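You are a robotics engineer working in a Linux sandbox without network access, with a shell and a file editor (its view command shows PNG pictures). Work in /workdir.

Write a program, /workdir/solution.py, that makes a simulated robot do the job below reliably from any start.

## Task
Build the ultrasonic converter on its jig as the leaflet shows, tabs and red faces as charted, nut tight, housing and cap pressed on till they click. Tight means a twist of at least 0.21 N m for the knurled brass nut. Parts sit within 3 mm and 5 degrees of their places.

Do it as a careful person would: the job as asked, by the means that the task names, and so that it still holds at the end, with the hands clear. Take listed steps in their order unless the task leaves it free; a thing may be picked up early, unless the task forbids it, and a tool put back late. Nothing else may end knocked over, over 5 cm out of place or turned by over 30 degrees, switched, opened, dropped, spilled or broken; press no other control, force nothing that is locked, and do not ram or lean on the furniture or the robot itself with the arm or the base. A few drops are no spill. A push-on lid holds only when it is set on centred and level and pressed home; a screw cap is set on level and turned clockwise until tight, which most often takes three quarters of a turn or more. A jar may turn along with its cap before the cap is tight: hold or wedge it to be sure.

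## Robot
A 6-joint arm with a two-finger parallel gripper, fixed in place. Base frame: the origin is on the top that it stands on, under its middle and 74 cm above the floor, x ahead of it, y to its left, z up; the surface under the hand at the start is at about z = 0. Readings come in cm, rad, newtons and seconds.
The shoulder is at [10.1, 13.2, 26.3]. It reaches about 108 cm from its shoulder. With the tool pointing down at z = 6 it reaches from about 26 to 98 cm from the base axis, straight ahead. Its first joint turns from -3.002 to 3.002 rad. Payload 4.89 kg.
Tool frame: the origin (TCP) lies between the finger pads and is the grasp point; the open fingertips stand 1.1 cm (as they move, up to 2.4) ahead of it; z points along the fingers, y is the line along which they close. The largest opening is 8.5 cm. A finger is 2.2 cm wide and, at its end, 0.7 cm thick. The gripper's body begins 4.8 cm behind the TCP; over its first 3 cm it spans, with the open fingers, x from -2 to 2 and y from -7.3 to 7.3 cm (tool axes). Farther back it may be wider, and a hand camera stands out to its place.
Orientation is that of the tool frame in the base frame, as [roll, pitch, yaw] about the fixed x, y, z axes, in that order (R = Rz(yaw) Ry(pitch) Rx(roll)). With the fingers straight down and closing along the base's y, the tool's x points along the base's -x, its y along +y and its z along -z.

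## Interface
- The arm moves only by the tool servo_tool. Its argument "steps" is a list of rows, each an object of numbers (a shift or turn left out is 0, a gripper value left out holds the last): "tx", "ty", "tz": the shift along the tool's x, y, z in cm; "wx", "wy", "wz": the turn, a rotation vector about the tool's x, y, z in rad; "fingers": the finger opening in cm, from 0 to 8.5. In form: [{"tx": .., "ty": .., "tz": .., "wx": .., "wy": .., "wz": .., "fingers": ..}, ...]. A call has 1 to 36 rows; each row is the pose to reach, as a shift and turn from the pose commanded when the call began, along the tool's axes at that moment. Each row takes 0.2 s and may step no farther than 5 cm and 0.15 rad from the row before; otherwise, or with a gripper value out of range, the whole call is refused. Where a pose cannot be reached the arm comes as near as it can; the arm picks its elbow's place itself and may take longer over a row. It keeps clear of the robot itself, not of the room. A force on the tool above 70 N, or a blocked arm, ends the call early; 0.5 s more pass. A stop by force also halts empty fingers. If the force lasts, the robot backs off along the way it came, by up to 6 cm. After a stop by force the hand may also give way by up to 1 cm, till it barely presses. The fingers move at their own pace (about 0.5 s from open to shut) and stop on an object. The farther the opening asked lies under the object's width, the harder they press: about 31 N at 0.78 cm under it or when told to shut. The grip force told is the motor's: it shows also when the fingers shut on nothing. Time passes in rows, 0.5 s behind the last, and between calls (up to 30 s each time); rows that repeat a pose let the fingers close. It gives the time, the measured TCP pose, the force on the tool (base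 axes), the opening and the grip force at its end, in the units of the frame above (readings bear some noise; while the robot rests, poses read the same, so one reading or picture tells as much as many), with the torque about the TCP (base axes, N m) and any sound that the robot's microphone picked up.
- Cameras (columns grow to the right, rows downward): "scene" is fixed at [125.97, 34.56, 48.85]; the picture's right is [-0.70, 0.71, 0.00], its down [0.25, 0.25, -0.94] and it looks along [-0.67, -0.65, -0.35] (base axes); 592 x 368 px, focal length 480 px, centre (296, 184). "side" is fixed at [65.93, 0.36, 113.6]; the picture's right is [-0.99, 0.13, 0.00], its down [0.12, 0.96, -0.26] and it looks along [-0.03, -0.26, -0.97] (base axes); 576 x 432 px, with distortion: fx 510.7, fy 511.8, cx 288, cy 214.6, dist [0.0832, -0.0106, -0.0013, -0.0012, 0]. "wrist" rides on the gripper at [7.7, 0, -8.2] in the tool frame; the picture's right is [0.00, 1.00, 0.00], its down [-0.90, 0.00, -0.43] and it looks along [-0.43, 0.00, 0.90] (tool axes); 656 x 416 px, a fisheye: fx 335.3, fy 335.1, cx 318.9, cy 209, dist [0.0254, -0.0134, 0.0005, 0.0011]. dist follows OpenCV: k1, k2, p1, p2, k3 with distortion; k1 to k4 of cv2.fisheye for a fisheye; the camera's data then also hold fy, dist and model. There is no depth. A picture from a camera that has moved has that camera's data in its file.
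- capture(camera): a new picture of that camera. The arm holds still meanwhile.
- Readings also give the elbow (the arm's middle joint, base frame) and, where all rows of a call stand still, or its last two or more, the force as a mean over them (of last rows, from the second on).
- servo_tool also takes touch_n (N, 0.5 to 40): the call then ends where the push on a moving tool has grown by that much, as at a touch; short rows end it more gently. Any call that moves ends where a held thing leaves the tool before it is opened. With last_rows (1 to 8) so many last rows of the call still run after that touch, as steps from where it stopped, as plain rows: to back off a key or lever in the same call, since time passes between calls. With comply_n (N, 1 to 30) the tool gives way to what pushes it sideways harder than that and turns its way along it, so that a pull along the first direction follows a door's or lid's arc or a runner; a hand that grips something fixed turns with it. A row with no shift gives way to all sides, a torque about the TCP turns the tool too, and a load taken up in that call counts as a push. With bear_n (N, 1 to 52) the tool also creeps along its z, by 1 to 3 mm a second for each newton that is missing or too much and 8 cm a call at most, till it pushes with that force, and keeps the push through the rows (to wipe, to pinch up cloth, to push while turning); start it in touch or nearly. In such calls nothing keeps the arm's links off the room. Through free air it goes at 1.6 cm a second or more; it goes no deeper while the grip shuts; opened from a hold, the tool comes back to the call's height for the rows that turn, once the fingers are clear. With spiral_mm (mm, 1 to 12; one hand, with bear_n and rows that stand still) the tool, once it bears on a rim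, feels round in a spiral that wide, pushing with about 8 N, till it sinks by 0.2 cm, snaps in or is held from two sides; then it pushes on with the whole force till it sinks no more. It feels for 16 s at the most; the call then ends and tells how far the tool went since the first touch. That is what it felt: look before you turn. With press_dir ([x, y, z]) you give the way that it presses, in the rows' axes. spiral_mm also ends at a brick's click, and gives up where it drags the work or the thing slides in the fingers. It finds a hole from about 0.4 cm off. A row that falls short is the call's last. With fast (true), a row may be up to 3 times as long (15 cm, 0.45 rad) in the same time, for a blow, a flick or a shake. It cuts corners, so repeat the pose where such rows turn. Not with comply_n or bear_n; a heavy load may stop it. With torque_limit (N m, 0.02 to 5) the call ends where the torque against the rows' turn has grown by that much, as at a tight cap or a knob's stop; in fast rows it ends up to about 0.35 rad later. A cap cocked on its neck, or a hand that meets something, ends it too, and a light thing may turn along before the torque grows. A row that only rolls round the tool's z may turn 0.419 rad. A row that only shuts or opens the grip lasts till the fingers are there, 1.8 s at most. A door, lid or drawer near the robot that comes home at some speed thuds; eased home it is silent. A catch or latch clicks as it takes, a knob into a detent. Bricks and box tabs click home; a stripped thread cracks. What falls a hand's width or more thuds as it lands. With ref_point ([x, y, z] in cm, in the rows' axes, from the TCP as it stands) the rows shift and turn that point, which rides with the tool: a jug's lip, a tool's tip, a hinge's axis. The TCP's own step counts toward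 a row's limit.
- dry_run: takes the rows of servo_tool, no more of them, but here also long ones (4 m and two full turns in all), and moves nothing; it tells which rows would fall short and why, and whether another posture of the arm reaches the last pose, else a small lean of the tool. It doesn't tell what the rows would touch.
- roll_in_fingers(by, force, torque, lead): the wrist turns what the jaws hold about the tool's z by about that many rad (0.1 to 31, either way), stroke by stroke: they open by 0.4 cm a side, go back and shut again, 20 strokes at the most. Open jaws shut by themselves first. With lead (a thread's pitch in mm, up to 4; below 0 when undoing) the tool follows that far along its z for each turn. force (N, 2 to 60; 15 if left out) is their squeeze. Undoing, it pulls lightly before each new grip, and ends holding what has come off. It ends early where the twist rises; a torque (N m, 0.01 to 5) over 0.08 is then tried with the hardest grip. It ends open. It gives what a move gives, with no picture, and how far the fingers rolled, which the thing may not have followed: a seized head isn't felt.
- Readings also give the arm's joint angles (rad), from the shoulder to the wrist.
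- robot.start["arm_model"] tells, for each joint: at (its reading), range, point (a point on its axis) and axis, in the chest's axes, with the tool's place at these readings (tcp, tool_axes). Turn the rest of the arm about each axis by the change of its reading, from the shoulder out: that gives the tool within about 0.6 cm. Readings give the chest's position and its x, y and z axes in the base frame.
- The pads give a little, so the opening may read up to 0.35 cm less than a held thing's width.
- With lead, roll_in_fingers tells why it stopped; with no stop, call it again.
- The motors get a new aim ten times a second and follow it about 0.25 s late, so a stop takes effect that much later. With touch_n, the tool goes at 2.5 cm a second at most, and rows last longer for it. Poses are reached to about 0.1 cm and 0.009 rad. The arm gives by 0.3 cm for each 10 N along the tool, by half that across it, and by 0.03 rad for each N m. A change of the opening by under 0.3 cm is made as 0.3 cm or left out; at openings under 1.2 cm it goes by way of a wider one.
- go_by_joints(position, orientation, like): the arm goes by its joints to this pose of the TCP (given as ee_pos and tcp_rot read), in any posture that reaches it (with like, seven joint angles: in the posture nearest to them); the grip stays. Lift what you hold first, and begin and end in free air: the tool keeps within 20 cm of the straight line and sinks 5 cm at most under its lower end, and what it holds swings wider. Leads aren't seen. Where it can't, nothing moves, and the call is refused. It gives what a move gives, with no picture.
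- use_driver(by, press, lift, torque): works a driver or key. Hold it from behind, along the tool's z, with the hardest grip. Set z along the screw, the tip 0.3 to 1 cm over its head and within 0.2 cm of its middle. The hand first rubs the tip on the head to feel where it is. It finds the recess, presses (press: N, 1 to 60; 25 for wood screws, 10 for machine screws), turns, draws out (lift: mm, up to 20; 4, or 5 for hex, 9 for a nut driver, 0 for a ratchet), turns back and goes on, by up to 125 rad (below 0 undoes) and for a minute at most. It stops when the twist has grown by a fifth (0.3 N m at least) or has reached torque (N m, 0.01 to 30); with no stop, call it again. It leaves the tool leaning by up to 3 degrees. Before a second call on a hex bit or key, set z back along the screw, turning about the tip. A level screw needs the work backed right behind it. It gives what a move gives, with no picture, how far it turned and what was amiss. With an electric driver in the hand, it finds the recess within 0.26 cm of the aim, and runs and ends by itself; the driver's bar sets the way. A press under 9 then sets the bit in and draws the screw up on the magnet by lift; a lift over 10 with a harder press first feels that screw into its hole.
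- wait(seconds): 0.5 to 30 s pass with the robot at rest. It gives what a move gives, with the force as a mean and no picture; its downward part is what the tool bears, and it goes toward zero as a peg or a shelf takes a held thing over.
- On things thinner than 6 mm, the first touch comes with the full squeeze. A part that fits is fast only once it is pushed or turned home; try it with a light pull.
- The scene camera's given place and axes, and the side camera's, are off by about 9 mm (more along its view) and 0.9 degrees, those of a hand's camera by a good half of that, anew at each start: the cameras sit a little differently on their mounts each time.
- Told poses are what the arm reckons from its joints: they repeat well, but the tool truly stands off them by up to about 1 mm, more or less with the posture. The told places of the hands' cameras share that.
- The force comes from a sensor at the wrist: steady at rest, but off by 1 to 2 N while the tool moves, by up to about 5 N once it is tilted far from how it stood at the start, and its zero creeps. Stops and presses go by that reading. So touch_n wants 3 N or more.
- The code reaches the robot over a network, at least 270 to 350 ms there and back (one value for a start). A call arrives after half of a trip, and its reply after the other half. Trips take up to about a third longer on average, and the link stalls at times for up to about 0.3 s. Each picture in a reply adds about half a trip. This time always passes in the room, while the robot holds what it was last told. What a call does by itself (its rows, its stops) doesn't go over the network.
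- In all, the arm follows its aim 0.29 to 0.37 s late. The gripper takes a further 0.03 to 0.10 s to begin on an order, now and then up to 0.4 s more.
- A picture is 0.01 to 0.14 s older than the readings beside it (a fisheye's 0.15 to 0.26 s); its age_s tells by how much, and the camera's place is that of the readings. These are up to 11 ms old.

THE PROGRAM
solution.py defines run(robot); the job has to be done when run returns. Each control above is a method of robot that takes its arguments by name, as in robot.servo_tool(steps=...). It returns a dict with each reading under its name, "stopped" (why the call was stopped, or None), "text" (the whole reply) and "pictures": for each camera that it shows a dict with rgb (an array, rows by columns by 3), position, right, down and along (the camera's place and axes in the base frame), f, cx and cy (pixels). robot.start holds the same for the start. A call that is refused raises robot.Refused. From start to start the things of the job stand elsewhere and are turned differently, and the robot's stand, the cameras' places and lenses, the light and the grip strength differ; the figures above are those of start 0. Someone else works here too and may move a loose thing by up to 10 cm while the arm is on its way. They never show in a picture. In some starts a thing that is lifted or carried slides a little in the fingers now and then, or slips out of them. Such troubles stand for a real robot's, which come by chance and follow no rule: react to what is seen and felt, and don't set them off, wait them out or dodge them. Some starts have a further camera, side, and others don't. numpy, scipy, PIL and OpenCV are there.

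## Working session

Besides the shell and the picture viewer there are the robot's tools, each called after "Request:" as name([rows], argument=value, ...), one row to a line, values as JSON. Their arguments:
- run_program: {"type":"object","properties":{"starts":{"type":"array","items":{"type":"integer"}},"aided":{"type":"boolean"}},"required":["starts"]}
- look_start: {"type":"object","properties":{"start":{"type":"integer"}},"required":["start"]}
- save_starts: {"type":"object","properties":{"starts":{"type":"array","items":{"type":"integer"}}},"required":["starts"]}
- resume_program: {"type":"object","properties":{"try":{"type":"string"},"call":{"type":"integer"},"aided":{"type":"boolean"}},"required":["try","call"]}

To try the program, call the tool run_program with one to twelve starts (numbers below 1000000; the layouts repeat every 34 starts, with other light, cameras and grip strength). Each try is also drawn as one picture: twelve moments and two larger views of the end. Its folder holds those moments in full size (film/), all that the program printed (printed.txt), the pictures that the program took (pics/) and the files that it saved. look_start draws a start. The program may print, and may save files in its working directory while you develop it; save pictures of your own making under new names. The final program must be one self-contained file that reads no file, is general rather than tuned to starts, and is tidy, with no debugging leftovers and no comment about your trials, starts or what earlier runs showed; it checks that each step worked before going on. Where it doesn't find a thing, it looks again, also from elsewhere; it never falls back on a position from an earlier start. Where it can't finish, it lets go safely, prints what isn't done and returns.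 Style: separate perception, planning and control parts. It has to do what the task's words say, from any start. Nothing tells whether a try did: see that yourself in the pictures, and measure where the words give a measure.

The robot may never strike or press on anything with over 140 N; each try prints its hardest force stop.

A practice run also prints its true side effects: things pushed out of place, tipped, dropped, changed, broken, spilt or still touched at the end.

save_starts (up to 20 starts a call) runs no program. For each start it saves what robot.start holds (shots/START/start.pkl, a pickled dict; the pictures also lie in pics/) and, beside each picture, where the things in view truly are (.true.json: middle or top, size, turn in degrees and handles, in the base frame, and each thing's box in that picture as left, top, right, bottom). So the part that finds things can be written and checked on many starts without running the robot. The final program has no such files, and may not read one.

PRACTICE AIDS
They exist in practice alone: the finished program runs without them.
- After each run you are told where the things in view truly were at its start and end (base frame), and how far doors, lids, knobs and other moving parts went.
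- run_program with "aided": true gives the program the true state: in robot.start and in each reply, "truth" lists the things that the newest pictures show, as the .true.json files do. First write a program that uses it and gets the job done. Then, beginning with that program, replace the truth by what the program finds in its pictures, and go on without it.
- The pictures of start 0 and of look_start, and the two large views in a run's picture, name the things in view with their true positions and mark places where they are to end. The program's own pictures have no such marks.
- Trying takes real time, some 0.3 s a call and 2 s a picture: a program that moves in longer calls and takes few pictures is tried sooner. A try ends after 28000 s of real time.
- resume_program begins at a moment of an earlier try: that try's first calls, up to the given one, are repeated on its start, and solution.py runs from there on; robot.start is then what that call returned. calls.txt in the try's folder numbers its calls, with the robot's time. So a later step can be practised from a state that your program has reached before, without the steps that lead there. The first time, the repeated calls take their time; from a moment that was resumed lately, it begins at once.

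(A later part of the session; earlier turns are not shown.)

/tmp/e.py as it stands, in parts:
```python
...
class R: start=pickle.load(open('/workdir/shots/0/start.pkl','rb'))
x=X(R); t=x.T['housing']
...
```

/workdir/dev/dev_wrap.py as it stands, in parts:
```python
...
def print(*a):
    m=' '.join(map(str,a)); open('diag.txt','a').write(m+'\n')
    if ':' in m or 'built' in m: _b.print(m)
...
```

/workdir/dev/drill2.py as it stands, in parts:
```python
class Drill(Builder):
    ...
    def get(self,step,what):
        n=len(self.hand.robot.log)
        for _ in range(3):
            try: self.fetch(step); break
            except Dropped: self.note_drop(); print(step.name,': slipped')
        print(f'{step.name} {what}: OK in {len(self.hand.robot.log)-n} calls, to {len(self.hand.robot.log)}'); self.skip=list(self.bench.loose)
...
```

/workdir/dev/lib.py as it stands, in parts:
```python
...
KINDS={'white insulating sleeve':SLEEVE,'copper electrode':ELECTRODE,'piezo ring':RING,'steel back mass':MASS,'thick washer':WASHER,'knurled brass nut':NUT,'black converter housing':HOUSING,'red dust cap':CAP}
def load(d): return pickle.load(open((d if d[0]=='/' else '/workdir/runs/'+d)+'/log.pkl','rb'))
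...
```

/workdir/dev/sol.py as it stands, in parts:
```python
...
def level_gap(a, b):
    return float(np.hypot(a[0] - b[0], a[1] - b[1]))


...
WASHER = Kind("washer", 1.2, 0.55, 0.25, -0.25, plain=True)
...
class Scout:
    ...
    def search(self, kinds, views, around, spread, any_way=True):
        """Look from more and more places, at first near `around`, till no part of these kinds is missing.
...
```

```bash
cd /workdir/dev; cat src/f_parts.py; cat drill2.py; cat dev_wrap.py
```

```text
# ----------------------------------------------------------------------------
# Perception: the parts
# ----------------------------------------------------------------------------

def shiny(test):
    """A metal's colour, or the glare that may hide it."""
    return lambda c: np.maximum(test(c), 0.5 * ramp(c[..., 0], 170, 200) * ramp(c[..., 1], 150, 180))


COLOURS = {SLEEVE: is_white, ELECTRODE: shiny(is_copper), RING: is_white, MASS: is_neutral,
           WASHER: is_neutral, NUT: shiny(is_brass), HOUSING: is_black, CAP: is_red}


def tab_outline(eye=None):
    reach, side, height = TAB
    path = [(ELECTRODE.radius, 0.05), (reach - 0.05, 0.05), (reach - 0.05, height - 0.05)]
    edges = [_stroke((a[0], y, a[1]), (b[0], y, b[1]), 4) for a, b in zip(path, path[1:]) for y in (side, -side)]
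    return np.vstack(edges + [_stroke((x, -side, z), (x, side, z), 4) for x, z in path[1:]])


def part_outline(kind, eye, tab=True):
    """A part's edges in its own frame, as an eye at this place sees them."""
    half = kind.height / 2
    ends = (half, -half) if kind.height > 0.5 else (np.copysign(half, eye[2]),)
    cuts = [kind.bevel / 2 * (z > 0 or kind.plain) for z in ends]
    edges = [_circle(kind.radius - cut, z - np.sign(z) * cut, int(14 + 12 * kind.radius)) for z, cut in zip(ends, cuts)]
    edges += [_circle(kind.bore, z, int(10 + 12 * kind.bore)) for z in ends if z < 0 or not kind.closed]
    if kind is RING:
        edges += [_circle(radius, half, int(10 + 12 * radius)) for radius in RING_FACE]
    if kind.height > 1:
        edges.append(_flanks(kind.radius, -half, half, eye, int(2.5 * kind.height)))
    if kind is HOUSING:
        radius, length = CONNECTOR
        edges += [_circle(radius, half + length, 12), _flanks(radius, half + 0.2, half + length, eye, 5),
                  _circle(FLANGE[0], half + FLANGE[1], 16)]
    edges = np.vstack(edges)
    if kind is ELECTRODE and tab:
        edges = np.vstack([edges[edges[:, 0] < kind.radius - 0.08], tab_outline()])
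    points = edges[:, :3]
    hidden = Cylinder(Pose(np.zeros(3)), kind.radius, half).hides(eye, points, -0.02 - kind.bevel / 2)
    at_near_end = points + (eye - points) * ((np.copysign(half, eye[2]) - points[:, 2]) / (eye[2] - points[:, 2]))[:, None]
    through_bore = np.maximum(np.hypot(*points.T[:2]) - 0.15, np.hypot(*at_near_end.T[:2])) < kind.bore - 0.12
    return edges[~hidden | (through_bore & (not kind.closed))]


def part_patches(kind, eye):
    """Points on the part's skin that face the eye, each lot with the colour that it should have."""
    half, up = kind.height / 2, np.copysign(1, eye[2])
    around = heading(np.linspace(0, 2 * np.pi, 14, endpoint=False))
    if kind is RING and abs(unit(eye)[2]) < 0.5:
        flank = kind.radius * heading(bearing(eye) + np.linspace(-1, 1, 7))
        return [(np.vstack([flank + z * UP for z in (-half / 3, half / 3)]), is_ivory)]
    inner = 0 if kind.closed else kind.bore
    points = [(inner + f * (kind.radius - inner)) * around + up * half * UP for f in (0.35, 0.65)]
    normals = [np.tile(up * UP, (28, 1))]
    if kind.height > 1:
        points += [kind.radius * around + f * half * UP for f in (-0.7, -0.25, 0.25, 0.7)]
        normals += [around] * 4
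    points, normals = np.vstack(points), np.vstack(normals)
    patches = [(points[(unit(eye - points) * normals).sum(1) > 0.4], is_red if kind is RING and up > 0 else COLOURS[kind])]
    if kind is HOUSING:
        pin = grid([-0.2, 0.2], [-0.2, 0.2], half + np.array([0.7, 1.0]))
        body = Cylinder(Pose(np.zeros(3)), kind.radius, half)
        patches.append((pin[~body.hides(eye, pin, 0.1)], is_neutral))
    return patches


def colour_match(views, thing, others=(), bench=None):
    """How well the pictures show the thing's colours at its place, and the bench's round it (0 to 1).

    With no bench given, the thing may be in the hand's shade, where white looks grey."""
    matches = [[0.5], [0.5], [0.5]]
    for view in views:
        eye = thing.pose.into(view.pose.p)
        patches = dict(enumerate(part_patches(thing.kind, eye)))
        if bench is not None:
            patches[2] = (part_fringe(thing.kind, eye), is_bench)
        for index, (local, test) in patches.items():
            points = thing.pose.out(local)
            pixels = view.project(points[view.shows(points) & in_sight(view.pose.p, points, others)])
            if len(pixels):
                colours = view.sample(pixels)
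                match = (is_neutral if test is is_white and bench is None else test)(colours)
                if test is is_bench:
                    slab = np.maximum(is_neutral(colours), 1 - patches[0][1](colours))
                    match = np.maximum(match, slab * bench.covers(view.on_level(pixels, BOARD[2] / 2), 0.8))
                matches[index].extend(match)
    skin, pin, fringe = map(np.mean, matches)
    return float(skin * (0.5 + 0.5 * pin if thing.kind is HOUSING else 1) * (1 if bench is None else 0.2 + 0.8 * fringe))


def likeness(views, thing, others, bench=None):
    """How clearly the pictures show the thing's edges and colours about its place (0 to 1)."""
    probes = [Probe(view, partial(part_outline, thing.kind, tab=False), thing.pose, 2, others) for view in views]
    clearness = np.concatenate([[]] + [probe.nearest_edges(2)[1] for probe in probes])
    return clearness.sum() / (len(clearness) + 8) * colour_match(views, thing, others, bench)


def part_fringe(kind, eye):
    """Points that show just outside a part's round body."""
    gap = 0.012 * np.linalg.norm(eye) + 0.1
    half = kind.height / 2
    points = np.vstack([_circle(kind.radius + gap, z, 16)[:, :3] for z in (-half, 0, half)])
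    return points[~Cylinder(Pose(np.zeros(3)), kind.radius, half).hides(eye, eye + 2 * (points - eye), gap / 2)]


def attitudes(kind, any_way):
    """The ways a part may rest: as it is laid out, or after a fall."""
    ways = [turn(np.pi / 2 * heading(a)) for a in np.arange(0, np.pi if kind.height > 2 else 2 * np.pi, np.pi / 14)]
    flat = [np.eye(3), FLIPPED] if kind is RING or (any_way and not kind.plain) else [np.eye(3)]
    if not any_way:
        return ways if kind is HOUSING else flat
    leaning = [turn(0.45 * heading(a)) @ axes for a in np.arange(8) * np.pi / 4 for axes in flat]
    return flat + (leaning if kind.height < kind.radius * 1.2 else []) + (ways if kind.height > 0.5 else [])


def _window(image, corner, size):
    return image[corner[1]:corner[1] + size, corner[0]:corner[0] + size]


def open_ground(view, solids):
    """The pixels that show free room just over the bench."""
    height, width = view.image.shape[:2]
    columns, rows = np.arange(4, width, 8), np.arange(4, height, 8)
    points = view.on_level(grid(columns, rows, 0)[:, :2], 1.5)
    free = view.shows(points) & in_sight(view.pose.p, points, solids) & view.is_near(points)
    return cv2.resize(free.reshape(len(rows), -1).astype(np.float32), (width, height))


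def spot_parts(view, kind, ways, free):
    """The places in one picture that look most like a part, as rough things."""
    tile, pad = 40, 160
    tests = [is_red, is_white, is_ivory] if kind is RING else [COLOURS[kind]]
    colours = {test: np.pad(test(view.image) * free, pad) for test in tests}
    edges = np.pad(view.edge_maps, ((0, 0), (pad, pad), (pad, pad)))
    peaks = []
    for corner in grid(*[np.arange(0, size, tile) for size in free.shape[::-1]], 0)[:, :2].astype(int):
        if max(_window(image, corner + pad - 8, tile + 16).sum() for image in colours.values()) < 25:
            continue
        middle = corner + tile // 2
        for axes in ways:
            level = (0.0 if kind is HOUSING else 1.0) - Thing(kind, Pose(np.zeros(3), axes)).foot
            pose = Pose(view.on_level(middle, level), axes)
            eye = pose.into(view.pose.p)

            def corners(local):
                return np.clip(np.rint(view.project(pose.out(local)) - middle), -pad, pad - tile).astype(int) + corner + pad

            skin, test = part_patches(kind, eye)[0]
            score = sum(_window(colours[test], at, tile) for at in corners(skin)) / (len(skin) + 1)
            if np.max(score) < 0.45:
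                continue
            rim = part_outline(kind, eye, tab=False)
            along = view.project(pose.out(rim[:, :3] + 0.01 * rim[:, 3:])) - view.project(pose.out(rim[:, :3]))
            across = np.rint(np.arctan2(along[:, 1], along[:, 0]) * 8 / np.pi + 4).astype(int) % 8
            score *= sum(_window(edges[k], at, tile) for k, at in zip(across, corners(rim[:, :3]))) / len(rim)
            best = corner + np.unravel_index(score.argmax(), score.shape)[::-1]
            peaks.append((score.max(), Thing(kind, Pose(view.on_level(best, level), axes))))
    return _distinct([thing for score, thing in sorted(peaks, key=lambda p: -p[0]) if score > 0.1])[:12]


def _distinct(things):
    """Of things in one place, the first few that differ in attitude or height."""
    kept = []
    for thing in things:
        near = [t for t in kept if level_gap(t.pose.p, thing.pose.p) < thing.kind.radius]
        if len(near) < 3 and all(t.pose.axis @ thing.pose.axis < 0.8 or abs(t.foot - thing.foot) > 0.5 for t in near):
            kept.append(thing)
    return kept


def turn_to_tab(views, pose, others, yaws):
    """An electrode's pose, turned about its axis to where the pictures show its tab best, and how well (0 to 1)."""
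    rim, disc = tab_outline(), Cylinder(pose, ELECTRODE.radius, ELECTRODE.height / 2)
    skin = np.vstack([grid([2.05, 2.2], [-0.35, 0, 0.35], 0.05), grid([2.35], [-0.35, 0, 0.35], [0.4, 0.8])])
    scores = np.zeros((len(yaws), len(views)))
    for i, j in np.ndindex(scores.shape):
        turned, view = pose @ Pose.level(np.zeros(3), yaws[i]), views[j]
        points, eye = turned.out(skin), view.pose.p
        telling = view.shows(points) & in_sight(eye, points, others) & ~disc.hides(eye, 2 * points - eye)
        gap, clearness = Probe(view, lambda _: rim, turned, 1, others).nearest_edges(1)
        scores[i, j] = ((clearness * ramp(np.abs(gap), 2.5, 0.5)).sum() / len(rim)
                        + ((is_coppery(view.colours(points)) - 0.5) * telling).mean()) / 1.5
    best = scores.sum(1).argmax()
    return pose @ Pose.level(np.zeros(3), yaws[best]), float(scores[best].max() + scores[best].mean()) / 2


@dataclass
class Sighting:
    thing: Thing
    score: float


def best_views(views, point, others, count=4):
    """The nearest views that show a point."""
    views = [view for view in views
             if view.shows(point, 1.0) and view.is_near(point) and in_sight(view.pose.p, point, others)]
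    return sorted(views, key=lambda view: np.linalg.norm(view.pose.p - point))[:count]


def fit_part(views, thing, spread, others=(), bench=None, reaches=(3, 2, 1.5), axes=np.eye(3), tab=False):
    """Refine a part's pose; the score tells how well edges and colours bear it out."""
    if not views:
        return Sighting(thing, 0.0)
    fit = fit_edges(views, partial(part_outline, thing.kind, tab=tab), thing.pose, spread, reaches, others, axes)
    thing = thing.at(fit.pose)
    return Sighting(thing, fit.support * colour_match(views, thing, others, bench))


def settle(views, thing, bench, any_way):
    """Fit a part that rests somewhere: level, unless it clearly leans."""
    others = bench.fixtures()
    views = best_views(views, thing.pose.p + UP, others)
    if not any_way:
        return fit_part(views, levelled(thing, bench), (1, 1, 1e-3, 1e-3, 1e-3, 0.2), others, bench, (4, 2.5, 1.5))
    free = fit_part(views, thing, (1, 1, 0.3, 0.2, 0.2, 0.2), others, bench, (4, 3, 2, 1.5))
    level = settle(views, free.thing, bench, False)
    for sighting in (free, level):
        sighting.score *= 1 - 0.5 * ramp(bench.misfit(sighting.thing), 0.15, 0.4)
    return level if level.score > 0.9 * free.score else free


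def levelled(thing, bench):
    """The nearest pose in which the thing stands or lies squarely on the ground."""
    axis = unit(thing.pose.axis * ([1, 1, 0] if thing.lying else UP))
    swing = np.cross(thing.pose.axis, axis)
    even = thing.at(Pose(thing.pose.p, turn(unit(swing) * np.arcsin(np.linalg.norm(swing))) @ thing.pose.R))
    level = min(bench.levels(thing.pose.p), key=lambda z: abs(z - even.foot))
    return even.at(even.pose.shifted((level - even.foot) * UP))


def _along_sight(view, spot, bench, any_way):
    """The places on a spot's line of sight where the part may rest, squarely or else leaning on something."""
    kind, places = spot.kind, []
    for level in np.linspace(0, PEG_LEVEL, 5) if any_way else [PEG_LEVEL * (kind in ON_PEGS)]:
        place = view.on_level(view.project(spot.pose.p), spot.pose.p[2] - spot.foot + level)
        propped = any_way and bench.covers(place, kind.radius) and level > bench.levels(place)[0] - 0.6
        if propped or min(abs(level - z) for z in bench.levels(place)) < 0.3:
            places.append(spot.at(Pose(place, spot.pose.R)))
    places += [thing.flipped() for thing in places if kind.closed and spot.lying]
    return [thing for thing in places if not bench.is_taken(thing)]


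def find_parts(fresh, views, kind, bench, any_way=False, count=1):
    """Sightings of a kind of part in the fresh views, where no other is known to be; the likeliest first."""
    others = bench.fixtures()
    roughs = [rough for view in fresh for spot in spot_parts(view, kind, attitudes(kind, any_way), open_ground(view, others))
              for rough in _along_sight(view, spot, bench, any_way)]
    roughs.sort(key=lambda t: -likeness(best_views(views, t.pose.p + UP, others), t, others, bench))
    found = [settle(views, rough, bench, any_way) for rough in _distinct(roughs)[:2 * count + 4 + 6 * any_way]]
    return sorted((s for s in found if not bench.is_taken(s.thing)), key=lambda s: -s.score)


def with_tab(views, thing, others, swing=np.pi):
    """The thing turned, by up to `swing`, as the pictures show its tab; the score tells how clearly they do.

    An electrode that leans may also lie upside down."""
    if thing.kind is not ELECTRODE:
        return Sighting(thing, 1.0)
    if not views:
        return Sighting(thing, 0.0)
    pose = thing.pose
    if swing > 1:
        faces = [face for face in (pose, thing.flipped().pose) if face.axis[2] > 0 or thing.lean > 0.1]
        turned = [turn_to_tab(views, face, others, np.arange(-swing, swing, 0.04)) for face in faces]
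        pose, swing = max(turned, key=lambda t: t[1])[0], 0.1
    pose, score = turn_to_tab(views, pose, others, np.linspace(-swing, swing, 41))
    fit = fit_part(views, thing.at(pose), (0.03, 0.03, 1e-3, 1e-3, 1e-3, 0.05), others, None, (1.5, 1.5), pose.R, True)
    return Sighting(fit.thing, score)


def confirm(view, thing, bench):
    """Find a known part again in a close view."""
    others = bench.fixtures()
    moved = thing.at(slide(view, partial(part_outline, thing.kind, tab=False), thing.pose, 8, others=others))
    swing = 0.1 if thing.lying else 1e-3
    found = fit_part([view], moved, (0.5, 0.5, 1e-3, 1e-3, 1e-3, swing), others)
    return Sighting(with_tab([view], found.thing, others, 0.3).thing, found.score)


def fit_held(view, thing):
    """Where a held thing is now; it may have slid in the fingers since it was taken."""
    outline, axes = partial(part_outline, thing.kind, tab=False), view.hand.R
    kept = fit_edges([view], outline, thing.pose, (0.15, 0.1, 0.03, 0.01, 0.02, 1e-3), (8, 5, 3, 2, 1.5), axes=axes)
    sunk = slide(view, outline, thing.pose, 22, np.array([UP, axes[:, 1]]))
    slid = fit_edges([view], outline, sunk, (0.15, 0.1, 0.4, 0.02, 0.15, 1e-3), (6, 4, 3, 2, 1.5), axes=axes)
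    margin = 0.03 if np.linalg.norm(slid.pose.p - kept.pose.p) > 0.3 else 0.2
    moved = np.linalg.norm(kept.pose.p - thing.pose.p) > 0.3 or slid.support > kept.support + margin
    return with_tab([view], thing.at((slid if moved else kept).pose), (), 0.3).thing


def find_on_bolt(views, step, bench):
    """The step's part on the bolt: squarely on its seat, unless it clearly hangs or lies the wrong way up."""
    kind, others = step.kind, replace(bench, loose=[]).solids()
    ways = [axes for axes in attitudes(kind, True) if abs(axes[2, 2]) > 0.5]
    roughs = [Thing(kind, bench.jig @ Pose(step.seat.p + rise * UP, axes))
              for rise in np.arange(0, max(BOLT_TOP - step.foot, 1.3) + 0.2, 0.25) for axes in ways]
    roughs.sort(key=lambda rough: -likeness(views, rough, others))
    seated = fit_part(views, Thing(kind, bench.jig @ step.seat), (0.1, 0.1, 0.04, 0.005, 0.005, 1e-3), others)
    free = max((fit_part(views, rough, (0.1, 0.1, 0.2, 0.15, 0.15, 1e-3), others, reaches=(4, 3, 2, 1.5))
                for rough in roughs[:6]), key=lambda s: s.score)
    body = seated if seated.score > 0.8 * free.score else free
    tab = with_tab(views, body.thing, others)
    if body is seated:
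        charted = with_tab(views, body.thing, others, 0.3)
        tab = charted if charted.score > 0.8 * tab.score else tab
    return Sighting(tab.thing, min(body.score, tab.score))


def find_seat(view, bench, held, step):
    """The jig's frame as this view has it, shifted to the middle of what the held part must go over."""
    hiding = [solid for thing in bench.built + [held] for solid in thing.solids()]
    jig = fit_edges([view], jig_outline, bench.jig, (0.2, 0.2, 0.1, 0.002, 0.002, 0.01), (3, 2, 1.5), hiding).pose
    under = {ELECTRODE: SLEEVE, RING: SLEEVE, CAP: HOUSING}.get(step.kind)
    for guide in (t for t in bench.built if t.kind is under and view.shows(t.pose.out(under.height / 2 * UP), 0.6)):
        hiding = [solid for thing in bench.built + [held] if thing is not guide for solid in thing.solids()]
        centred = guide.at(Pose(np.r_[jig.p[:2], jig.p[2] + guide.pose.p[2]], jig.R))
        fit = fit_edges([view], partial(part_outline, guide.kind), centred.pose, (0.08, 0.08, 0.02, 0.003, 0.003, 1e-3),
                        others=hiding + [jig_solids(jig)[-1]] * (guide.kind is SLEEVE))
        if fit.support > 0.3:
            return jig.shifted(np.clip(fit.pose.p - centred.pose.p, -0.12, 0.12) * [1, 1, 0])
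    return jig



class Drill(Builder):
    only=None
    def _stock(self,step):
        T=super()._stock(step); return [t for t in T if t not in self.skip] or T
    def get(self,step,what):
        n=len(self.hand.robot.log)
        for _ in range(3):
            try: self.fetch(step); break
            except Dropped: self.note_drop(); print(step.name,': slipped')
        print(f'{step.name} {what}: OK in {len(self.hand.robot.log)-n} calls, to {len(self.hand.robot.log)}'); self.skip=list(self.bench.loose)
    def mine(self,step): return self._stock(step)[0]
    def overturn(self,step):
        other=replace(step,face=-(step.face or 1)); th=self.mine(step)
        for p in islice(plan_handling(self.bench,[th],other),5):
            if p.parking and self.travel(backed(p.grasp.tool,STANDOFF),p.grasp.opening) and self._take(th,p.grasp):
                self.park(other,p.parking(self.grasp)); return
        print(step.name,': no overturn')
def _run(robot):
    B=Drill(robot); B.survey(); B.skip=[]
    for k,acts in DRILL:
        step=LEAFLET[k]; B.skip=[]
        try:
            B.get(step,'first')
            for a in acts:
                try:
                    B.park(step)
                    for c in a:
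                        if c=='o': B.overturn(step)
                        if c=='d':
                            th=B.mine(step); p=th.pose.p.copy(); B._drag(th); print(step.name,'drag at',len(robot.log),':',B.mine(step).pose.p-p)
                except Dropped: B.note_drop(); print(step.name,': slipped')
                B.get(step,a)
            B.park(step)
        except (Trouble,robot.Refused) as t:
            print(f'{step.name}: FAIL {t} at call {len(robot.log)-1}'); B.last_seen=None
            try: B.give_up(step)
            except Trouble: B.grasp=None
            B.last_seen=None
DRILL=[(10,['','','d']),(1,['d','o']),(2,['oo','o']),(13,['od','oo']),(0,['d'])]

# ---- dev harness
import pickle, traceback, time as _time, sys as _sys
np.set_printoptions(precision=2,suppress=True,linewidth=200)
class Rec:
    def __init__(s,robot):
        s.r=robot; s.start=robot.start; s.Refused=robot.Refused; s.log=[('start',{},dict(robot.start),'')]; s.states=[]
    def __getattr__(s,name):
        f=getattr(s.r,name)
        def call(**kw):
            fr=_sys._getframe(1); names=[]; step=''; B=None
            while fr:
                if fr.f_code.co_name=='run': break
                names.append(fr.f_code.co_name)
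                if fr.f_code.co_name=='do': step=fr.f_locals['step'].name
                if isinstance(fr.f_locals.get('self'),Scout): B=fr.f_locals['self']
                fr=fr.f_back
            tag=step+':'+'/'.join(n for n in names[::-1] if n not in('do','follow','picture','<genexpr>','<listcomp>'))
            r=f(**kw); d=dict(r)
            if name!='capture': d.pop('truth',None); d.pop('pictures',None)
            elif B is not None: d['state']=_freeze(B)
            s.log.append((name,kw,d,tag)); return r
        return call
    def save(s): pickle.dump(s.log,open('log.pkl','wb'))
def _plain(x):
    if isinstance(x,Kind): return ('Kind',x.name)
    if hasattr(x,'__dataclass_fields__'): return (type(x).__name__,{k:_plain(getattr(x,k)) for k in x.__dataclass_fields__})
    if isinstance(x,list): return [_plain(y) for y in x]
    return x.copy() if isinstance(x,np.ndarray) else x
def _freeze(B): return {k:_plain(v) for k,v in vars(B).items() if k not in('hand','report')}
import builtins as _b
def print(*a):
    m=' '.join(map(str,a)); open('diag.txt','a').write(m+'\n')
    if ':' in m or 'built' in m: _b.print(m)
_run=run
def run(robot):
    R=Rec(robot)
    try: _run(R)
    except BaseException: traceback.print_exc(file=_sys.stdout)
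    finally: R.save()
```

```bash
cd /workdir/dev; cat c2.py; cat calls.py | head -30; cat ../runs/022_start25/printed.txt; export OMP_NUM_THREADS=1; python3 c2.py 022_start25 'cap' 252-340 2>&1 | cut -c1-200 | head -100
```

```text
from lib import *
import re
L=load(sys.argv[1]); K=ALLK[sys.argv[2]]; lo,hi=map(int,sys.argv[3].split('-')); pat=sys.argv[4] if len(sys.argv)>4 else ''
for i,(n,k,d,t) in enumerate(L):
    if 'ee_pos' in d: P=np.array(d['ee_pos'])
    if not(lo<=i<=hi and re.search(pat,t)): continue
    t=re.sub(r'/straight|/look$|look_at/|_','',t)[-18:]
    if n=='capture':
        T=sorted([x for x in d.get('truth',[]) if KINDS.get(x['name']) is K],key=lambda x:np.linalg.norm(np.array(x['centre'])-P))
        print(i,t,'PIC',*[(x['centre'],int(x['yaw']),x['tilt']) for x in T[:1]]); continue
    R=Rotation.from_euler('xyz',d['tcp_rot']).as_matrix()
    print(i,t,P,'t%d'%np.degrees(np.arcsin(R[2,0])),'Fz',d['contact_force'][2],'w',d['grip_width'],int(d['grip_force']),(d.get('stopped') or '')[8:30],d.get('heard') or '')
from lib import *
import re
L=load(sys.argv[1] if '_' in sys.argv[1] else last(int(sys.argv[1]))); pat=sys.argv[2] if len(sys.argv)>2 else ''
lo,hi=(map(int,sys.argv[3].split('-')) if len(sys.argv)>3 else (0,9999))
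for i,(n,k,d,t) in enumerate(L):
    if re.search(pat,t) and lo<=i<=hi:
        st=[s for s in LEAFLET if t.startswith(s.name+':')]
        t=re.sub(r'/straight|/look$|fetch/|look_at/|_','',t.split(':')[1])[-28:]
        if n=='capture':
            T=[x for x in d.get('truth',[]) if st and KINDS.get(x['name']) is st[0].kind]; T.sort(key=lambda x:np.linalg.norm(np.array(x['centre'])-P))
            print(i,t,'PIC',*[(x['centre'],int(x['yaw']),x['tilt']) for x in T[:2] if np.linalg.norm(np.array(x['centre'])-P)<30]); continue
        P=np.array(d['ee_pos']); R=Rotation.from_euler('xyz',d['tcp_rot']).as_matrix()
        print(i,t,P,'t%d'%np.degrees(np.arccos(-R[2,2])),'Fz',d['contact_force'][2],'w',d['grip_width'],int(d['grip_force']),(d.get('stopped') or '')[8:50],d.get('heard') or '')
        continue
    if 'ee_pos' in d: P=np.array(d['ee_pos'])
washer first: OK in 7 calls, to 44
washer : OK in 8 calls, to 59
washer : OK in 24 calls, to 90
washer drag at 102 : [ 0.96 -1.71 -0.  ]
washer d: OK in 9 calls, to 120
electrode 1 first: OK in 7 calls, to 134
electrode 1 drag at 146 : [ 1.16  2.27 -0.  ]
electrode 1 d: OK in 7 calls, to 161
electrode 1 : no overturn
electrode 1 o: OK in 7 calls, to 175
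ring 1 first: OK in 7 calls, to 189
ring 1 : slipped
ring 1 oo: OK in 7 calls, to 208
ring 1 o: OK in 17 calls, to 245
cap first: OK in 82 calls, to 334
cap drag at 359 : [-1.82  2.3  -0.12]
cap: FAIL it could not be taken at call 543
sleeve first: OK in 7 calls, to 551
sleeve drag at 562 : [-18.99 -22.85   1.03]
sleeve: FAIL it could not be taken at call 1525
252 n/get/fetch/travel [ 19.46 -26.89  11.51] t17 Fz -0.2 w 3.31 0  
253 n/get/fetch/travel [ 13.05 -25.54   9.4 ] t19 Fz -0.4 w 3.31 0  
254 /get/fetch/isthere PIC ([12.4, -22.5, 0.8], -99, 0)
255 fetch/take/reachin [ 12.53 -23.75   5.16] t20 Fz -0.4 w 3.31 0  
256 fetch/take/reachin [ 12.31 -22.99   2.79] t19 Fz 0.2 w 3.31 0  
257 fetch/take/fingers [ 12.31 -22.99   2.79] t19 Fz 0.1 w 1.68 18  
258 run/get/fetch/take PIC ([12.2, -22.5, 0.8], -98, 1)
259 run/get/fetch/take [ 12.79 -24.72   9.46] t20 Fz -0.8 w 1.68 18  
260 /fetch/park/travel [75.29 -6.67  6.17] t20 Fz 10.5 w 1.63 18  
261 tch/park/checkload PIC ([74.8, -6.5, 4.3], -42, 0)
262 run/get/fetch/park [75.26 -6.65  6.06] t20 Fz 0.0 w 1.68 19 in row 1: the force on 
263 h/park/lower/shift [75.29 -6.64  5.78] t19 Fz 0.9 w 1.68 18 in row 8: the force on 
264 h/park/lower/shift [75.17 -6.69  5.87] t19 Fz -0.4 w 1.68 18  
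265 ower/letgo/fingers [75.18 -6.68  5.87] t19 Fz -0.3 w 3.31 0  
266 t/fetch/park/lower [77.46 -7.45 12.42] t19 Fz -0.4 w 3.31 0  
267 n/get/fetch/travel [74.51 -6.48  9.82] t0 Fz -0.2 w 3.31 0  
268 /get/fetch/isthere PIC ([69.3, -12.9, 0.8], -131, 90)
269 tock/search/travel [74.23 -7.05 24.23] t0 Fz -0.7 w 8.51 0  
270 /stock/search/look PIC ([69.3, -12.9, 0.8], -131, 90)
271 ock/examine/travel [ 71.25 -13.65  13.68] t0 Fz -0.2 w 8.51 0  
272 stock/examine/look PIC ([69.3, -12.9, 0.8], -131, 90)
273 ock/examine/travel [ 69.03 -14.01  13.89] t-14 Fz -0.6 w 8.51 0  
274 stock/examine/look PIC ([69.3, -12.9, 0.8], -131, 90)
275 ock/examine/travel [ 68.23 -12.54  13.83] t-14 Fz -0.5 w 8.51 0  
276 stock/examine/look PIC ([69.3, -12.9, 0.8], -131, 90)
277 n/get/fetch/travel [65.24 -9.69  8.88] t-30 Fz 0.1 w 3.31 0  
278 /get/fetch/isthere PIC ([69.3, -12.9, 0.8], -131, 90)
279 fetch/take/reachin [ 66.93 -10.99   4.92] t-30 Fz 0.5 w 3.31 0  
280 fetch/take/reachin [ 67.84 -11.81   2.78] t-29 Fz 0.0 w 3.31 0  
281 fetch/take/fingers [ 67.83 -11.8    2.77] t-29 Fz 0.1 w 1.68 19  
282 run/get/fetch/take PIC ([69.2, -12.9, 0.9], -130, 90)
283 run/get/fetch/take [65.79 -9.98  9.05] t-29 Fz -0.8 w 1.68 19  
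284 /fetch/park/travel [74.51 -4.58  5.54] t60 Fz 2.6 w 1.63 17  
285 tch/park/checkload PIC ([74.9, -6.6, 4.0], 30, 32)
286 run/get/fetch/park [74.38 -4.37  3.19] t59 Fz 4.3 w 1.63 17  
287 h/park/lower/shift [74.4  -4.36  3.19] t60 Fz 0.3 w 1.63 17 in row 4: the force on 
288 h/park/lower/shift [74.37 -4.38  3.32] t59 Fz -0.5 w 1.63 17  
289 ower/letgo/fingers [74.38 -4.37  3.32] t59 Fz -0.9 w 3.31 0  
290 t/fetch/park/lower [73.34  1.63  6.83] t59 Fz -0.7 w 3.31 0  
291 n/get/fetch/travel [74.63 -6.31  9.81] t0 Fz 0.2 w 3.31 0  
292 /get/fetch/isthere PIC ([74.0, -3.9, 0.8], -9, 180)
293 tock/search/travel [74.18 -7.04 24.17] t0 Fz -0.4 w 8.49 0  
294 /stock/search/look PIC ([74.0, -3.9, 0.8], -9, 180)
295 ock/examine/travel [75.86 -4.67 13.57] t0 Fz 0.7 w 8.49 0  
296 stock/examine/look PIC ([74.0, -3.9, 0.8], -9, 180)
297 ock/examine/travel [73.71 -5.06 13.8 ] t-14 Fz -0.1 w 8.49 0  
298 stock/examine/look PIC ([74.0, -3.9, 0.8], -9, 180)
299 ock/examine/travel [72.89 -3.51 13.74] t-14 Fz -0.3 w 8.49 0  
300 stock/examine/look PIC ([74.0, -3.9, 0.8], -9, 180)
301 n/get/fetch/travel [69.81 -2.9   8.85] t-30 Fz -0.5 w 3.29 0  
302 /get/fetch/isthere PIC ([74.0, -3.9, 0.8], -9, 180)
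303 fetch/take/reachin [72.02 -3.39  4.83] t-29 Fz -0.6 w 3.29 0  
304 fetch/take/reachin [73.13 -3.68  2.73] t-29 Fz -0.4 w 3.29 0  
305 fetch/take/fingers [73.13 -3.69  2.74] t-29 Fz -0.3 w 1.79 20  
306 run/get/fetch/take PIC ([74.0, -3.9, 0.8], -9, 180)
307 run/get/fetch/take [70.57 -3.13  9.06] t-30 Fz -1.0 w 1.79 21  
308 /fetch/park/travel [74.39 -4.3   4.73] t59 Fz -0.7 w 1.79 20  
309 tch/park/checkload PIC ([74.7, -6.2, 3.8], -172, 90)
310 run/get/fetch/park [74.42 -4.39  2.54] t59 Fz -0.7 w 1.79 20  
311 h/park/lower/shift [74.42 -4.39  2.51] t59 Fz 0.5 w 1.79 19 in row 4: the force on 
312 h/park/lower/shift [74.42 -4.39  2.59] t59 Fz -0.5 w 1.79 20  
313 ower/letgo/fingers [74.42 -4.39  2.59] t59 Fz -0.5 w 3.29 0  
314 t/fetch/park/lower [73.33  1.58  6.15] t59 Fz -1.2 w 3.31 0  
315 n/get/fetch/travel [ 75.63 -11.33   8.74] t-30 Fz -0.1 w 3.29 0  
316 /get/fetch/isthere PIC ([74.5, -4.2, 0.8], -87, 0)
317 tock/search/travel [75.01 -7.85 24.21] t0 Fz -0.9 w 8.49 0  
318 /stock/search/look PIC ([74.5, -4.2, 0.8], -87, 0)
319 ock/examine/travel [73.3  -2.44 13.61] t0 Fz 0.3 w 8.49 0  
320 stock/examine/look PIC ([74.5, -4.2, 0.8], -87, 0)
321 ock/examine/travel [74.11 -3.04 13.55] t-7 Fz -0.2 w 8.49 0  
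322 ock/examine/travel [74.31 -3.11 13.79] t-14 Fz -0.4 w 8.49 0  
323 stock/examine/look PIC ([74.5, -4.2, 0.8], -87, 0)
324 ock/examine/travel [74.82 -4.72 13.2 ] t-3 Fz 0.0 w 8.49 0  
325 ock/examine/travel [74.97 -5.27 13.72] t-14 Fz -0.2 w 8.49 0  
326 stock/examine/look PIC ([74.5, -4.2, 0.8], -87, 0)
327 n/get/fetch/travel [74.42 -4.17  9.82] t0 Fz 0.0 w 3.31 0  
328 /get/fetch/isthere PIC ([74.5, -4.2, 0.8], -87, 0)
329 fetch/take/reachin [74.44 -4.19  5.35] t0 Fz 0.3 w 3.31 0  
330 fetch/take/reachin [74.57 -4.24  2.96] t0 Fz 4.5 w 3.31 0  
331 fetch/take/fingers [74.65 -4.22  3.07] t0 Fz 6.0 w 1.68 18  
332 run/get/fetch/take PIC ([74.5, -4.2, 0.8], -84, 1)
333 run/get/fetch/take [74.42 -4.25  9.51] t0 Fz -0.6 w 1.68 18  
334 :run/park/travel [74.91 -6.29  6.1 ] t0 Fz 0.2 w 1.68 18  
335 run/park/checkload PIC ([74.8, -6.2, 3.8], -89, 0)
336 :run/park [74.75 -6.33  3.88] t-2 Fz 0.4 w 1.68 17  
337 n/park/lower/shift [74.8  -6.41  3.73] t-2 Fz 0.7 w 1.68 18 in row 5: the force on 
338 n/park/lower/shift [74.8  -6.4   3.83] t-2 Fz 0.4 w 1.68 17  
339 ower/letgo/fingers [74.8  -6.4   3.83] t-2 Fz 0.4 w 3.31 0  
340 :run/park/lower [74.49 -6.31 10.82] t-2 Fz -0.3 w 3.31 0  
```

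```bash
cd /workdir/dev; export OMP_NUM_THREADS=1; python3 c2.py 022_start25 'cap' 341-460 'take/fin|isthere|is_there|drag|lower/shift|check' 2>&1 | cut -c1-160 | head -70; python3 c2.py 022_start25 'sleeve' 544-700 'take/fin|is_there|drag|lower/shift|check|reach' 2>&1 | cut -c1-160 | head -60
```

```text
344 rturn/take/fingers [74.12 -6.15  3.08] t-30 Fz 5.0 w 1.63 18  
348 urn/park/checkload PIC ([74.6, -5.6, 3.6], 10, 90)
350 n/park/lower/shift [73.74 -4.1   2.71] t63 Fz 1.0 w 1.63 17 in row 7: the force on 
351 n/park/lower/shift [73.72 -4.08  2.82] t63 Fz -0.4 w 1.63 18  
354 :run/drag/travel [74.6  -6.26 11.22] t0 Fz 0.0 w 0.0 23  
355 :run/drag [74.71 -6.28  5.68] t0 Fz 0.3 w 0.0 23  
356 :run/drag [74.72 -6.28  3.02] t0 Fz 1.3 w 0.0 21 in row 20: the force o 
357 :run/drag/shift [77.52 -9.09  3.04] t0 Fz 2.8 w 0.0 21  
358 :run/drag [77.51 -9.09  9.9 ] t0 Fz -0.6 w 0.0 23  
369 /get/fetch/isthere PIC ([72.9, -4.0, 0.8], 28, 180)
372 fetch/take/fingers [72.15 -3.79  2.71] t-30 Fz -0.4 w 1.79 18  
376 tch/park/checkload PIC ([74.7, -6.3, 3.8], -170, 90)
378 h/park/lower/shift [74.45 -4.42  2.17] t60 Fz 0.3 w 1.79 18 in row 7: the force on 
379 h/park/lower/shift [74.46 -4.41  2.25] t60 Fz -0.3 w 1.79 18  
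383 /get/fetch/isthere PIC ([74.4, -6.1, 0.8], -159, 90)
385 /get/fetch/isthere PIC ([74.4, -6.1, 0.8], -159, 90)
389 fetch/take/fingers [75.09 -8.03  3.39] t-29 Fz -0.2 w 3.31 0  
402 /get/fetch/isthere PIC ([74.4, -6.1, 0.8], -159, 90)
406 fetch/take/fingers [75.07 -7.92  3.38] t-30 Fz -0.1 w 3.31 0  
419 /get/fetch/isthere PIC ([74.4, -6.1, 0.8], -159, 90)
423 fetch/take/fingers [75.05 -7.99  3.39] t-29 Fz -0.4 w 3.31 0  
436 /get/fetch/isthere PIC ([74.4, -6.1, 0.8], -159, 90)
440 fetch/take/fingers [75.05 -7.98  3.37] t-30 Fz -0.1 w 3.31 0  
453 /get/fetch/isthere PIC ([74.4, -6.1, 0.8], -159, 90)
457 fetch/take/fingers [75.06 -7.97  3.38] t-30 Fz -0.5 w 3.31 0  
545 /get/fetch/isthere PIC ([65.9, -25.7, 3.5], 164, 0)
546 fetch/take/reachin [ 65.79 -25.67   8.58] t0 Fz 0.2 w 2.88 0  
547 fetch/take/reachin [ 65.79 -25.64   6.  ] t0 Fz 0.4 w 2.88 0  
548 fetch/take/fingers [ 65.79 -25.64   6.02] t0 Fz 0.1 w 1.36 19  
552 run/park/checkload PIC ([74.8, -6.4, 4.3], 173, 0)
554 n/park/lower/shift [74.47 -6.27  5.65] t-1 Fz 0.4 w 1.36 19 in row 4: the force on 
555 n/park/lower/shift [74.48 -6.29  5.72] t-1 Fz -0.1 w 1.36 19  
558 :run/drag/travel [74.77 -6.43 12.31] t0 Fz 0.1 w 0.0 23  
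559 :run/drag [74.74 -6.39  6.82] t0 Fz 0.3 w 0.0 23  
560 :run/drag [74.8  -6.47  4.88] t0 Fz 0.1 w 0.0 23  
561 :run/drag [74.77 -6.41 11.88] t0 Fz -0.3 w 0.0 23  
671 /get/fetch/isthere PIC ([76.8, -7.5, 1.3], -96, 107)
```

```bash
cd /workdir/dev; export OMP_NUM_THREADS=1; python3 c2.py 022_start25 'cap' 380-392 2>&1 | cut -c1-160 | head -70;  python3 c2.py 022_start25 'piezo ring' 380-392 'look' 2>&1 | cut -c1-160 | head; cat cases.py | head -40; cat lib.py
```

```text
380 ower/letgo/fingers [74.47 -4.41  2.25] t60 Fz -0.8 w 3.31 0  
381 t/fetch/park/lower [73.42  1.65  5.68] t60 Fz -1.3 w 3.31 0  
382 n/get/fetch/travel [ 75.61 -11.37   8.84] t-30 Fz 0.2 w 3.31 0  
383 /get/fetch/isthere PIC ([74.4, -6.1, 0.8], -159, 90)
384 n/get/fetch/travel [ 75.97 -11.06   8.9 ] t-29 Fz -0.3 w 3.31 0  
385 /get/fetch/isthere PIC ([74.4, -6.1, 0.8], -159, 90)
386 fetch/take/reachin [75.3  -9.02  4.99] t-29 Fz 0.2 w 3.31 0  
387 fetch/take/reachin [75.09 -8.    3.19] t-29 Fz 1.2 w 3.31 0 in row 10: the force o 
388 take/reachin/shift [75.08 -8.03  3.39] t-29 Fz -0.3 w 3.31 0  
389 fetch/take/fingers [75.09 -8.03  3.39] t-29 Fz -0.2 w 3.31 0  
390 run/get/fetch/take [ 76.1  -11.17   8.85] t-29 Fz -0.5 w 3.31 0  
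391 tock/search/travel [74.99 -7.71 24.16] t0 Fz -0.3 w 8.51 0  
392 /stock/search/look PIC ([74.4, -6.1, 0.8], -159, 90)
383 /get/fetch/isthere PIC ([77.3, -8.1, 0.3], -55, 0)
385 /get/fetch/isthere PIC ([77.3, -8.1, 0.3], -55, 0)
391 tock/search/travel [74.99 -7.71 24.16] t0 Fz -0.3 w 8.51 0  
392 /stock/search/look PIC ([77.3, -8.0, 0.3], -55, 0)
from lib import *
def raw(L,i):
    s=next(L[j][2] for j in range(i,-1,-1) if 'ee_pos' in L[j][2]); d=L[i][2]
    return dict(pic=d['pictures']['wrist'],p=s['ee_pos'],r=s['tcp_rot'],w=s['grip_width'],truth=d.get('truth',[]),state=d['state'],tag=L[i][3],index=i,q=np.delete(s['joint angles'],2))
def cook(r,mount):
    v=View(r['pic'],mount,Pose(np.array(r['p']),Rotation.from_euler('xyz',r['r']).as_matrix()),r['w'])
    v.truth,v.tag,v.index,v.q=r['truth'],r['tag'],r['index'],r['q']; v.bench=thaw(r["state"]["bench"]); v.bench.pegs+=screw_heads(v.bench.jig) if v.bench.jig and 0<len(v.bench.pegs)<=10 else []; v.grasp=thaw(r['state']['grasp']); return v
def view_at(L,i): return cook(raw(L,i),L[i][2]['state']['mount'])
def aim_of(r):
    h=Pose(np.array(r['p']),Rotation.from_euler('xyz',r['r']).as_matrix()); e=h.out(CAMERA); d=h.R@[-np.sin(.26),0,np.cos(.26)]
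    return e+d*(1-e[2])/d[2]
def build(run):
    L=load(run); I=[i for i,x in enumerate(L) if x[0]=='capture']
    mount=L[I[-1]][2]['state']['mount']; early=[raw(L,i) for i in I if L[i][3].startswith(':')]
    G=[]; cur=[]
    for i in I:
        if 'examine' in L[i][3] and not L[i][3].startswith(':'):
            if cur and (len(cur)==3 or any('examine' not in L[j][3] for j in range(cur[-1],i))): G.append(cur); cur=[]
            cur.append(i)
    if cur: G.append(cur)
    out=[]; seen=[]
    for g in G:
        g=[raw(L,i) for i in g]; K=[s for s in LEAFLET if g[0]['tag'].startswith(s.name+':')][0].kind; aim=aim_of(g[0])
        if sum(k is K and level_gap(aim,a)<2 for k,a in seen)>=1: continue
        seen.append((K,aim)); out.append((K.name,aim,g))
    os.makedirs('cs',exist_ok=True); pickle.dump((mount,early,out),open('cs/%s.pkl'%run,'wb')); print(run,len(G),len(out),end='; ')
def get(run):
    mount,early,G=pickle.load(open('/workdir/dev/cs/%s.pkl'%run,'rb')); early=[cook(r,mount) for r in early]
    for name,aim,g in G: yield early,ALLK[name],aim,[cook(r,mount) for r in g]
def runs(): return sorted(f[:-4] for f in os.listdir('/workdir/dev/cs'))
def truth_near(vs,kind,p):
    T=[x for v in vs for x in v.truth if KINDS.get(x['name']) is kind]
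    return min(T,key=lambda x:level_gap(x['centre'],p),default=None)
if __name__=='__main__':
    for run in sys.argv[1:]: build(run)
from sol import *
import pickle,time,glob,os,sys
np.set_printoptions(precision=2,suppress=True,linewidth=200)
KINDS={'white insulating sleeve':SLEEVE,'copper electrode':ELECTRODE,'piezo ring':RING,'steel back mass':MASS,'thick washer':WASHER,'knurled brass nut':NUT,'black converter housing':HOUSING,'red dust cap':CAP}
def load(d): return pickle.load(open((d if d[0]=='/' else '/workdir/runs/'+d)+'/log.pkl','rb'))
def views(L,tag=None,mount=None):
    out=[]; s=L[0][2]
    for i,(n,k,d,t) in enumerate(L):
        if 'ee_pos' in d: s=d
        if n=='capture' and 'wrist' in d['pictures'] and (tag is None or t.startswith(tag)):
            v=View(d['pictures']['wrist'],mount,Pose(np.array(s['ee_pos']),Rotation.from_euler('xyz',s['tcp_rot']).as_matrix()),s['grip_width'])
            v.truth=d.get('truth',[]); v.tag=t; v.index=i; v.raw=d['pictures']['wrist']['rgb']; out.append(v)
    return out
def canvas(v,sc=1): return cv2.resize(np.clip(v.image,0,255).astype(np.uint8),None,fx=sc,fy=sc,interpolation=cv2.INTER_CUBIC)
def dots(im,v,P,sc=1,col=(255,255,0),r=10):
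    for u in v.project(P): cv2.circle(im,tuple(np.round(((np.clip(u,-99,999)+.5)*sc-.5)*16).astype(int)),r,col,-1,cv2.LINE_AA,4)
    return im
def draw(im,v,outline,pose,sc=1,col=(255,255,0)):
    P=pose.out(outline(pose.into(v.pose.p))[:,:3]); return dots(im,v,P[v.shows(P)],sc,col)
def crop(im,v,p,half,sc=1):
    u=(v.project(np.array(p,float))*sc).astype(int); h=int(half*sc); im=np.pad(im,((h,h),(h,h),(0,0))); u=np.clip(u,0,[im.shape[1]-2*h,im.shape[0]-2*h]); return np.ascontiguousarray(im[u[1]:u[1]+2*h,u[0]:u[0]+2*h])
def text(im,s): cv2.putText(im,s,(3,12),0,.42,(255,255,0)); return im
def sheet(ims,cols,out='/workdir/v/a.png'):
    h=max(i.shape[0] for i in ims); w=max(i.shape[1] for i in ims)
    ims=[np.pad(i,((0,h-i.shape[0]),(0,w-i.shape[1]),(0,0))) for i in ims]
    while len(ims)%cols: ims.append(ims[0]*0)
    cv2.imwrite(out,np.vstack([np.hstack(ims[i:i+cols]) for i in range(0,len(ims),cols)])[...,::-1])

def cached(s):
    fn='/workdir/dev/cache/%s.pkl'%s
    name='013_start%d'%s if isinstance(s,int) else s
    L=load(name); V=views(L)
    if not os.path.exists(fn):
        os.makedirs('/workdir/dev/cache',exist_ok=True)
        f=calibrate([v for v in V if v.tag=='jig'][-5:]); pickle.dump((f.pose.p,f.pose.R,f.mount),open(fn,'wb'))
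    p,R,m=pickle.load(open(fn,'rb'))
    for v in V: v.remount(m)
    T={}
    for v in V:
        for x in v.truth: T[(x['name'],tuple(x['centre']))]=x
    return Pose(p,R),V,list(T.values())
STARTS=[0,1,3,4,5,6,7,8,9,10,11]
M0=np.array([0.02,-0.21,0.44,-0.011,0.006,-0.002])
def old(run):
    out=[]
    for r in pickle.load(open('/workdir/runs/%s_start0/log.pkl'%run,'rb')):
        if 'wrist' not in r['pictures']: continue
        s=r['state']; v=View(r['pictures']['wrist'],M0,Pose(np.array(s['ee_pos']),Rotation.from_euler('xyz',s['tcp_rot']).as_matrix()),s['grip_width']); v.tag=r['tag']; v.truth=r.get('truth',[]); out.append(v)
    return out
def true_thing(x):
    K=KINDS[x['name']]; c=np.array(x['centre'],float); yaw=np.radians(x['yaw'])
    if K is HOUSING and x['tilt']==90:
        a=heading(yaw); return Thing(K,Pose(np.r_[(c-0.65*a)[:2],2.85],np.stack([-UP,np.cross(a,-UP),a],1)))
    if K is ELECTRODE: c=c-0.25*heading(yaw)
    c[2]=x['foot_top_z'][0]+K.height/2
    return Thing(K,Pose(c,turn(yaw*UP)@turn([np.radians(x['tilt']),0,0])))

import sol as _sol
ALLK={k.name:k for k in KINDS.values()}
def thaw(x):
    if isinstance(x,tuple) and len(x)==2 and x[0]=='Kind': return ALLK[x[1]]
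    if isinstance(x,tuple) and len(x)==2 and isinstance(x[1],dict):
        C=getattr(_sol,x[0]); return C(**{k:thaw(x[1].get(k)) for k in C.__dataclass_fields__})
    if isinstance(x,list): return [thaw(y) for y in x]
    return x
def rviews(L,pat=''):
    import re
    out=[]
    for v in views(L):
        if re.search(pat,v.tag):
            st={k:thaw(x) for k,x in L[v.index][2].get('state',{}).items()}
            v.st=st; v.bench=st.get('bench'); v.grasp=st.get('grasp')
            if st.get('mount') is not None: v.remount(st['mount'])
            out.append(v)
    return out
def last(s): return os.path.basename(sorted(glob.glob('/workdir/runs/*_start%d'%s))[-1])
```

```bash
cd /workdir/dev; export OMP_NUM_THREADS=1; cat > h1.py <<'E'
from lib import *
import re
for run in sys.argv[1:]:
    L=load(run); print('==',run)
    last=None
    for i,(n,k,d,t) in enumerate(L):
        if n=='capture':
            T=[x for x in d.get('truth',[]) if KINDS.get(x['name']) is WASHER]
            if T: last=T[0]
            continue
        if re.search('_take/fingers',t) and last and last['centre'][2]<1.5 and level_gap(last['centre'],d['ee_pos'])<2.5 and 1.5<k['steps'][0]['fingers']<2.5:
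            p=L[i-1][2]; R=Rotation.from_euler('xyz',d['tcp_rot']).as_matrix()
            nx=next((x for j in range(i+1,min(i+6,len(L))) if L[j][0]=='capture' for x in L[j][2].get('truth',[]) if KINDS.get(x['name']) is WASHER),None)
            print(i,'wz',last['centre'][2],'pre z',p['ee_pos'][2],'F',p['contact_force'][2],'w',p['grip_width'],'-> z',d['ee_pos'][2],'F',d['contact_force'][2],'w',d['grip_width'],'g',d['grip_force'],'cmd %.2f'%k['steps'][0]['fingers'],'tilt %.1f %.1f'%tuple(np.degrees(np.arcsin(R[2,:2]))),'off',((np.array(last['centre'])-d['ee_pos'])@R)[:2].round(2),(d.get('stopped') or '')[8:30], '| next', L[i+2][2].get('grip_width'),(L[i+2][2].get('stopped') or '')[8:25])
    del L
E
python3 h1.py 022_start25 022_start29 022_start9 020_start16 020_start19 020_start21 020_start25 020_start27 020_start28 2>&1 | cut -c1-190
```

```text
== 022_start25
56 wz 0.1 pre z 2.28 F 1.0 w 3.91 -> z 2.4 F 2.7 w 2.21 g 17.0 cmd 2.10 tilt 0.0 -0.1 off [-0.05  0.12]  | next 2.21 
71 wz 0.1 pre z 2.26 F 0.8 w 3.96 -> z 2.39 F 4.1 w 2.21 g 4.3 cmd 2.10 tilt -0.0 -0.1 off [ 0.08 -0.05]  | next 3.89 
87 wz 0.1 pre z 2.26 F 1.1 w 3.91 -> z 2.4 F 3.2 w 2.21 g 17.4 cmd 2.10 tilt 0.1 -0.1 off [-0.04 -0.03]  | next 2.21 
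117 wz 0.1 pre z 2.25 F 0.8 w 3.96 -> z 2.41 F 4.8 w 2.21 g 17.1 cmd 2.10 tilt -0.1 -0.1 off [-0.05 -0.02]  | next 2.21 
== 022_start29
69 wz 0.1 pre z 2.24 F 0.0 w 3.93 -> z 2.63 F 1.2 w 2.08 g 0.1 cmd 2.10 tilt 0.0 0.2 off [0.05 0.04] in row 3: the held thi | next 3.87 
76 wz 0.1 pre z 2.26 F 0.3 w 3.87 -> z 2.63 F 1.2 w 2.12 g 0.1 cmd 2.10 tilt 0.2 -0.0 off [-0.01  0.14] in row 3: the held thi | next 3.93 
Traceback (most recent call last):
  File "/workdir/dev/h1.py", line 14, in <module>
    print(i,'wz',last['centre'][2],'pre z',p['ee_pos'][2],'F',p['contact_force'][2],'w',p['grip_width'],'-> z',d['ee_pos'][2],'F',d['contact_force'][2],'w',d['grip_width'],'g',d['grip_force'
                                                                                                                                                                                              
IndexError: list index out of range
```

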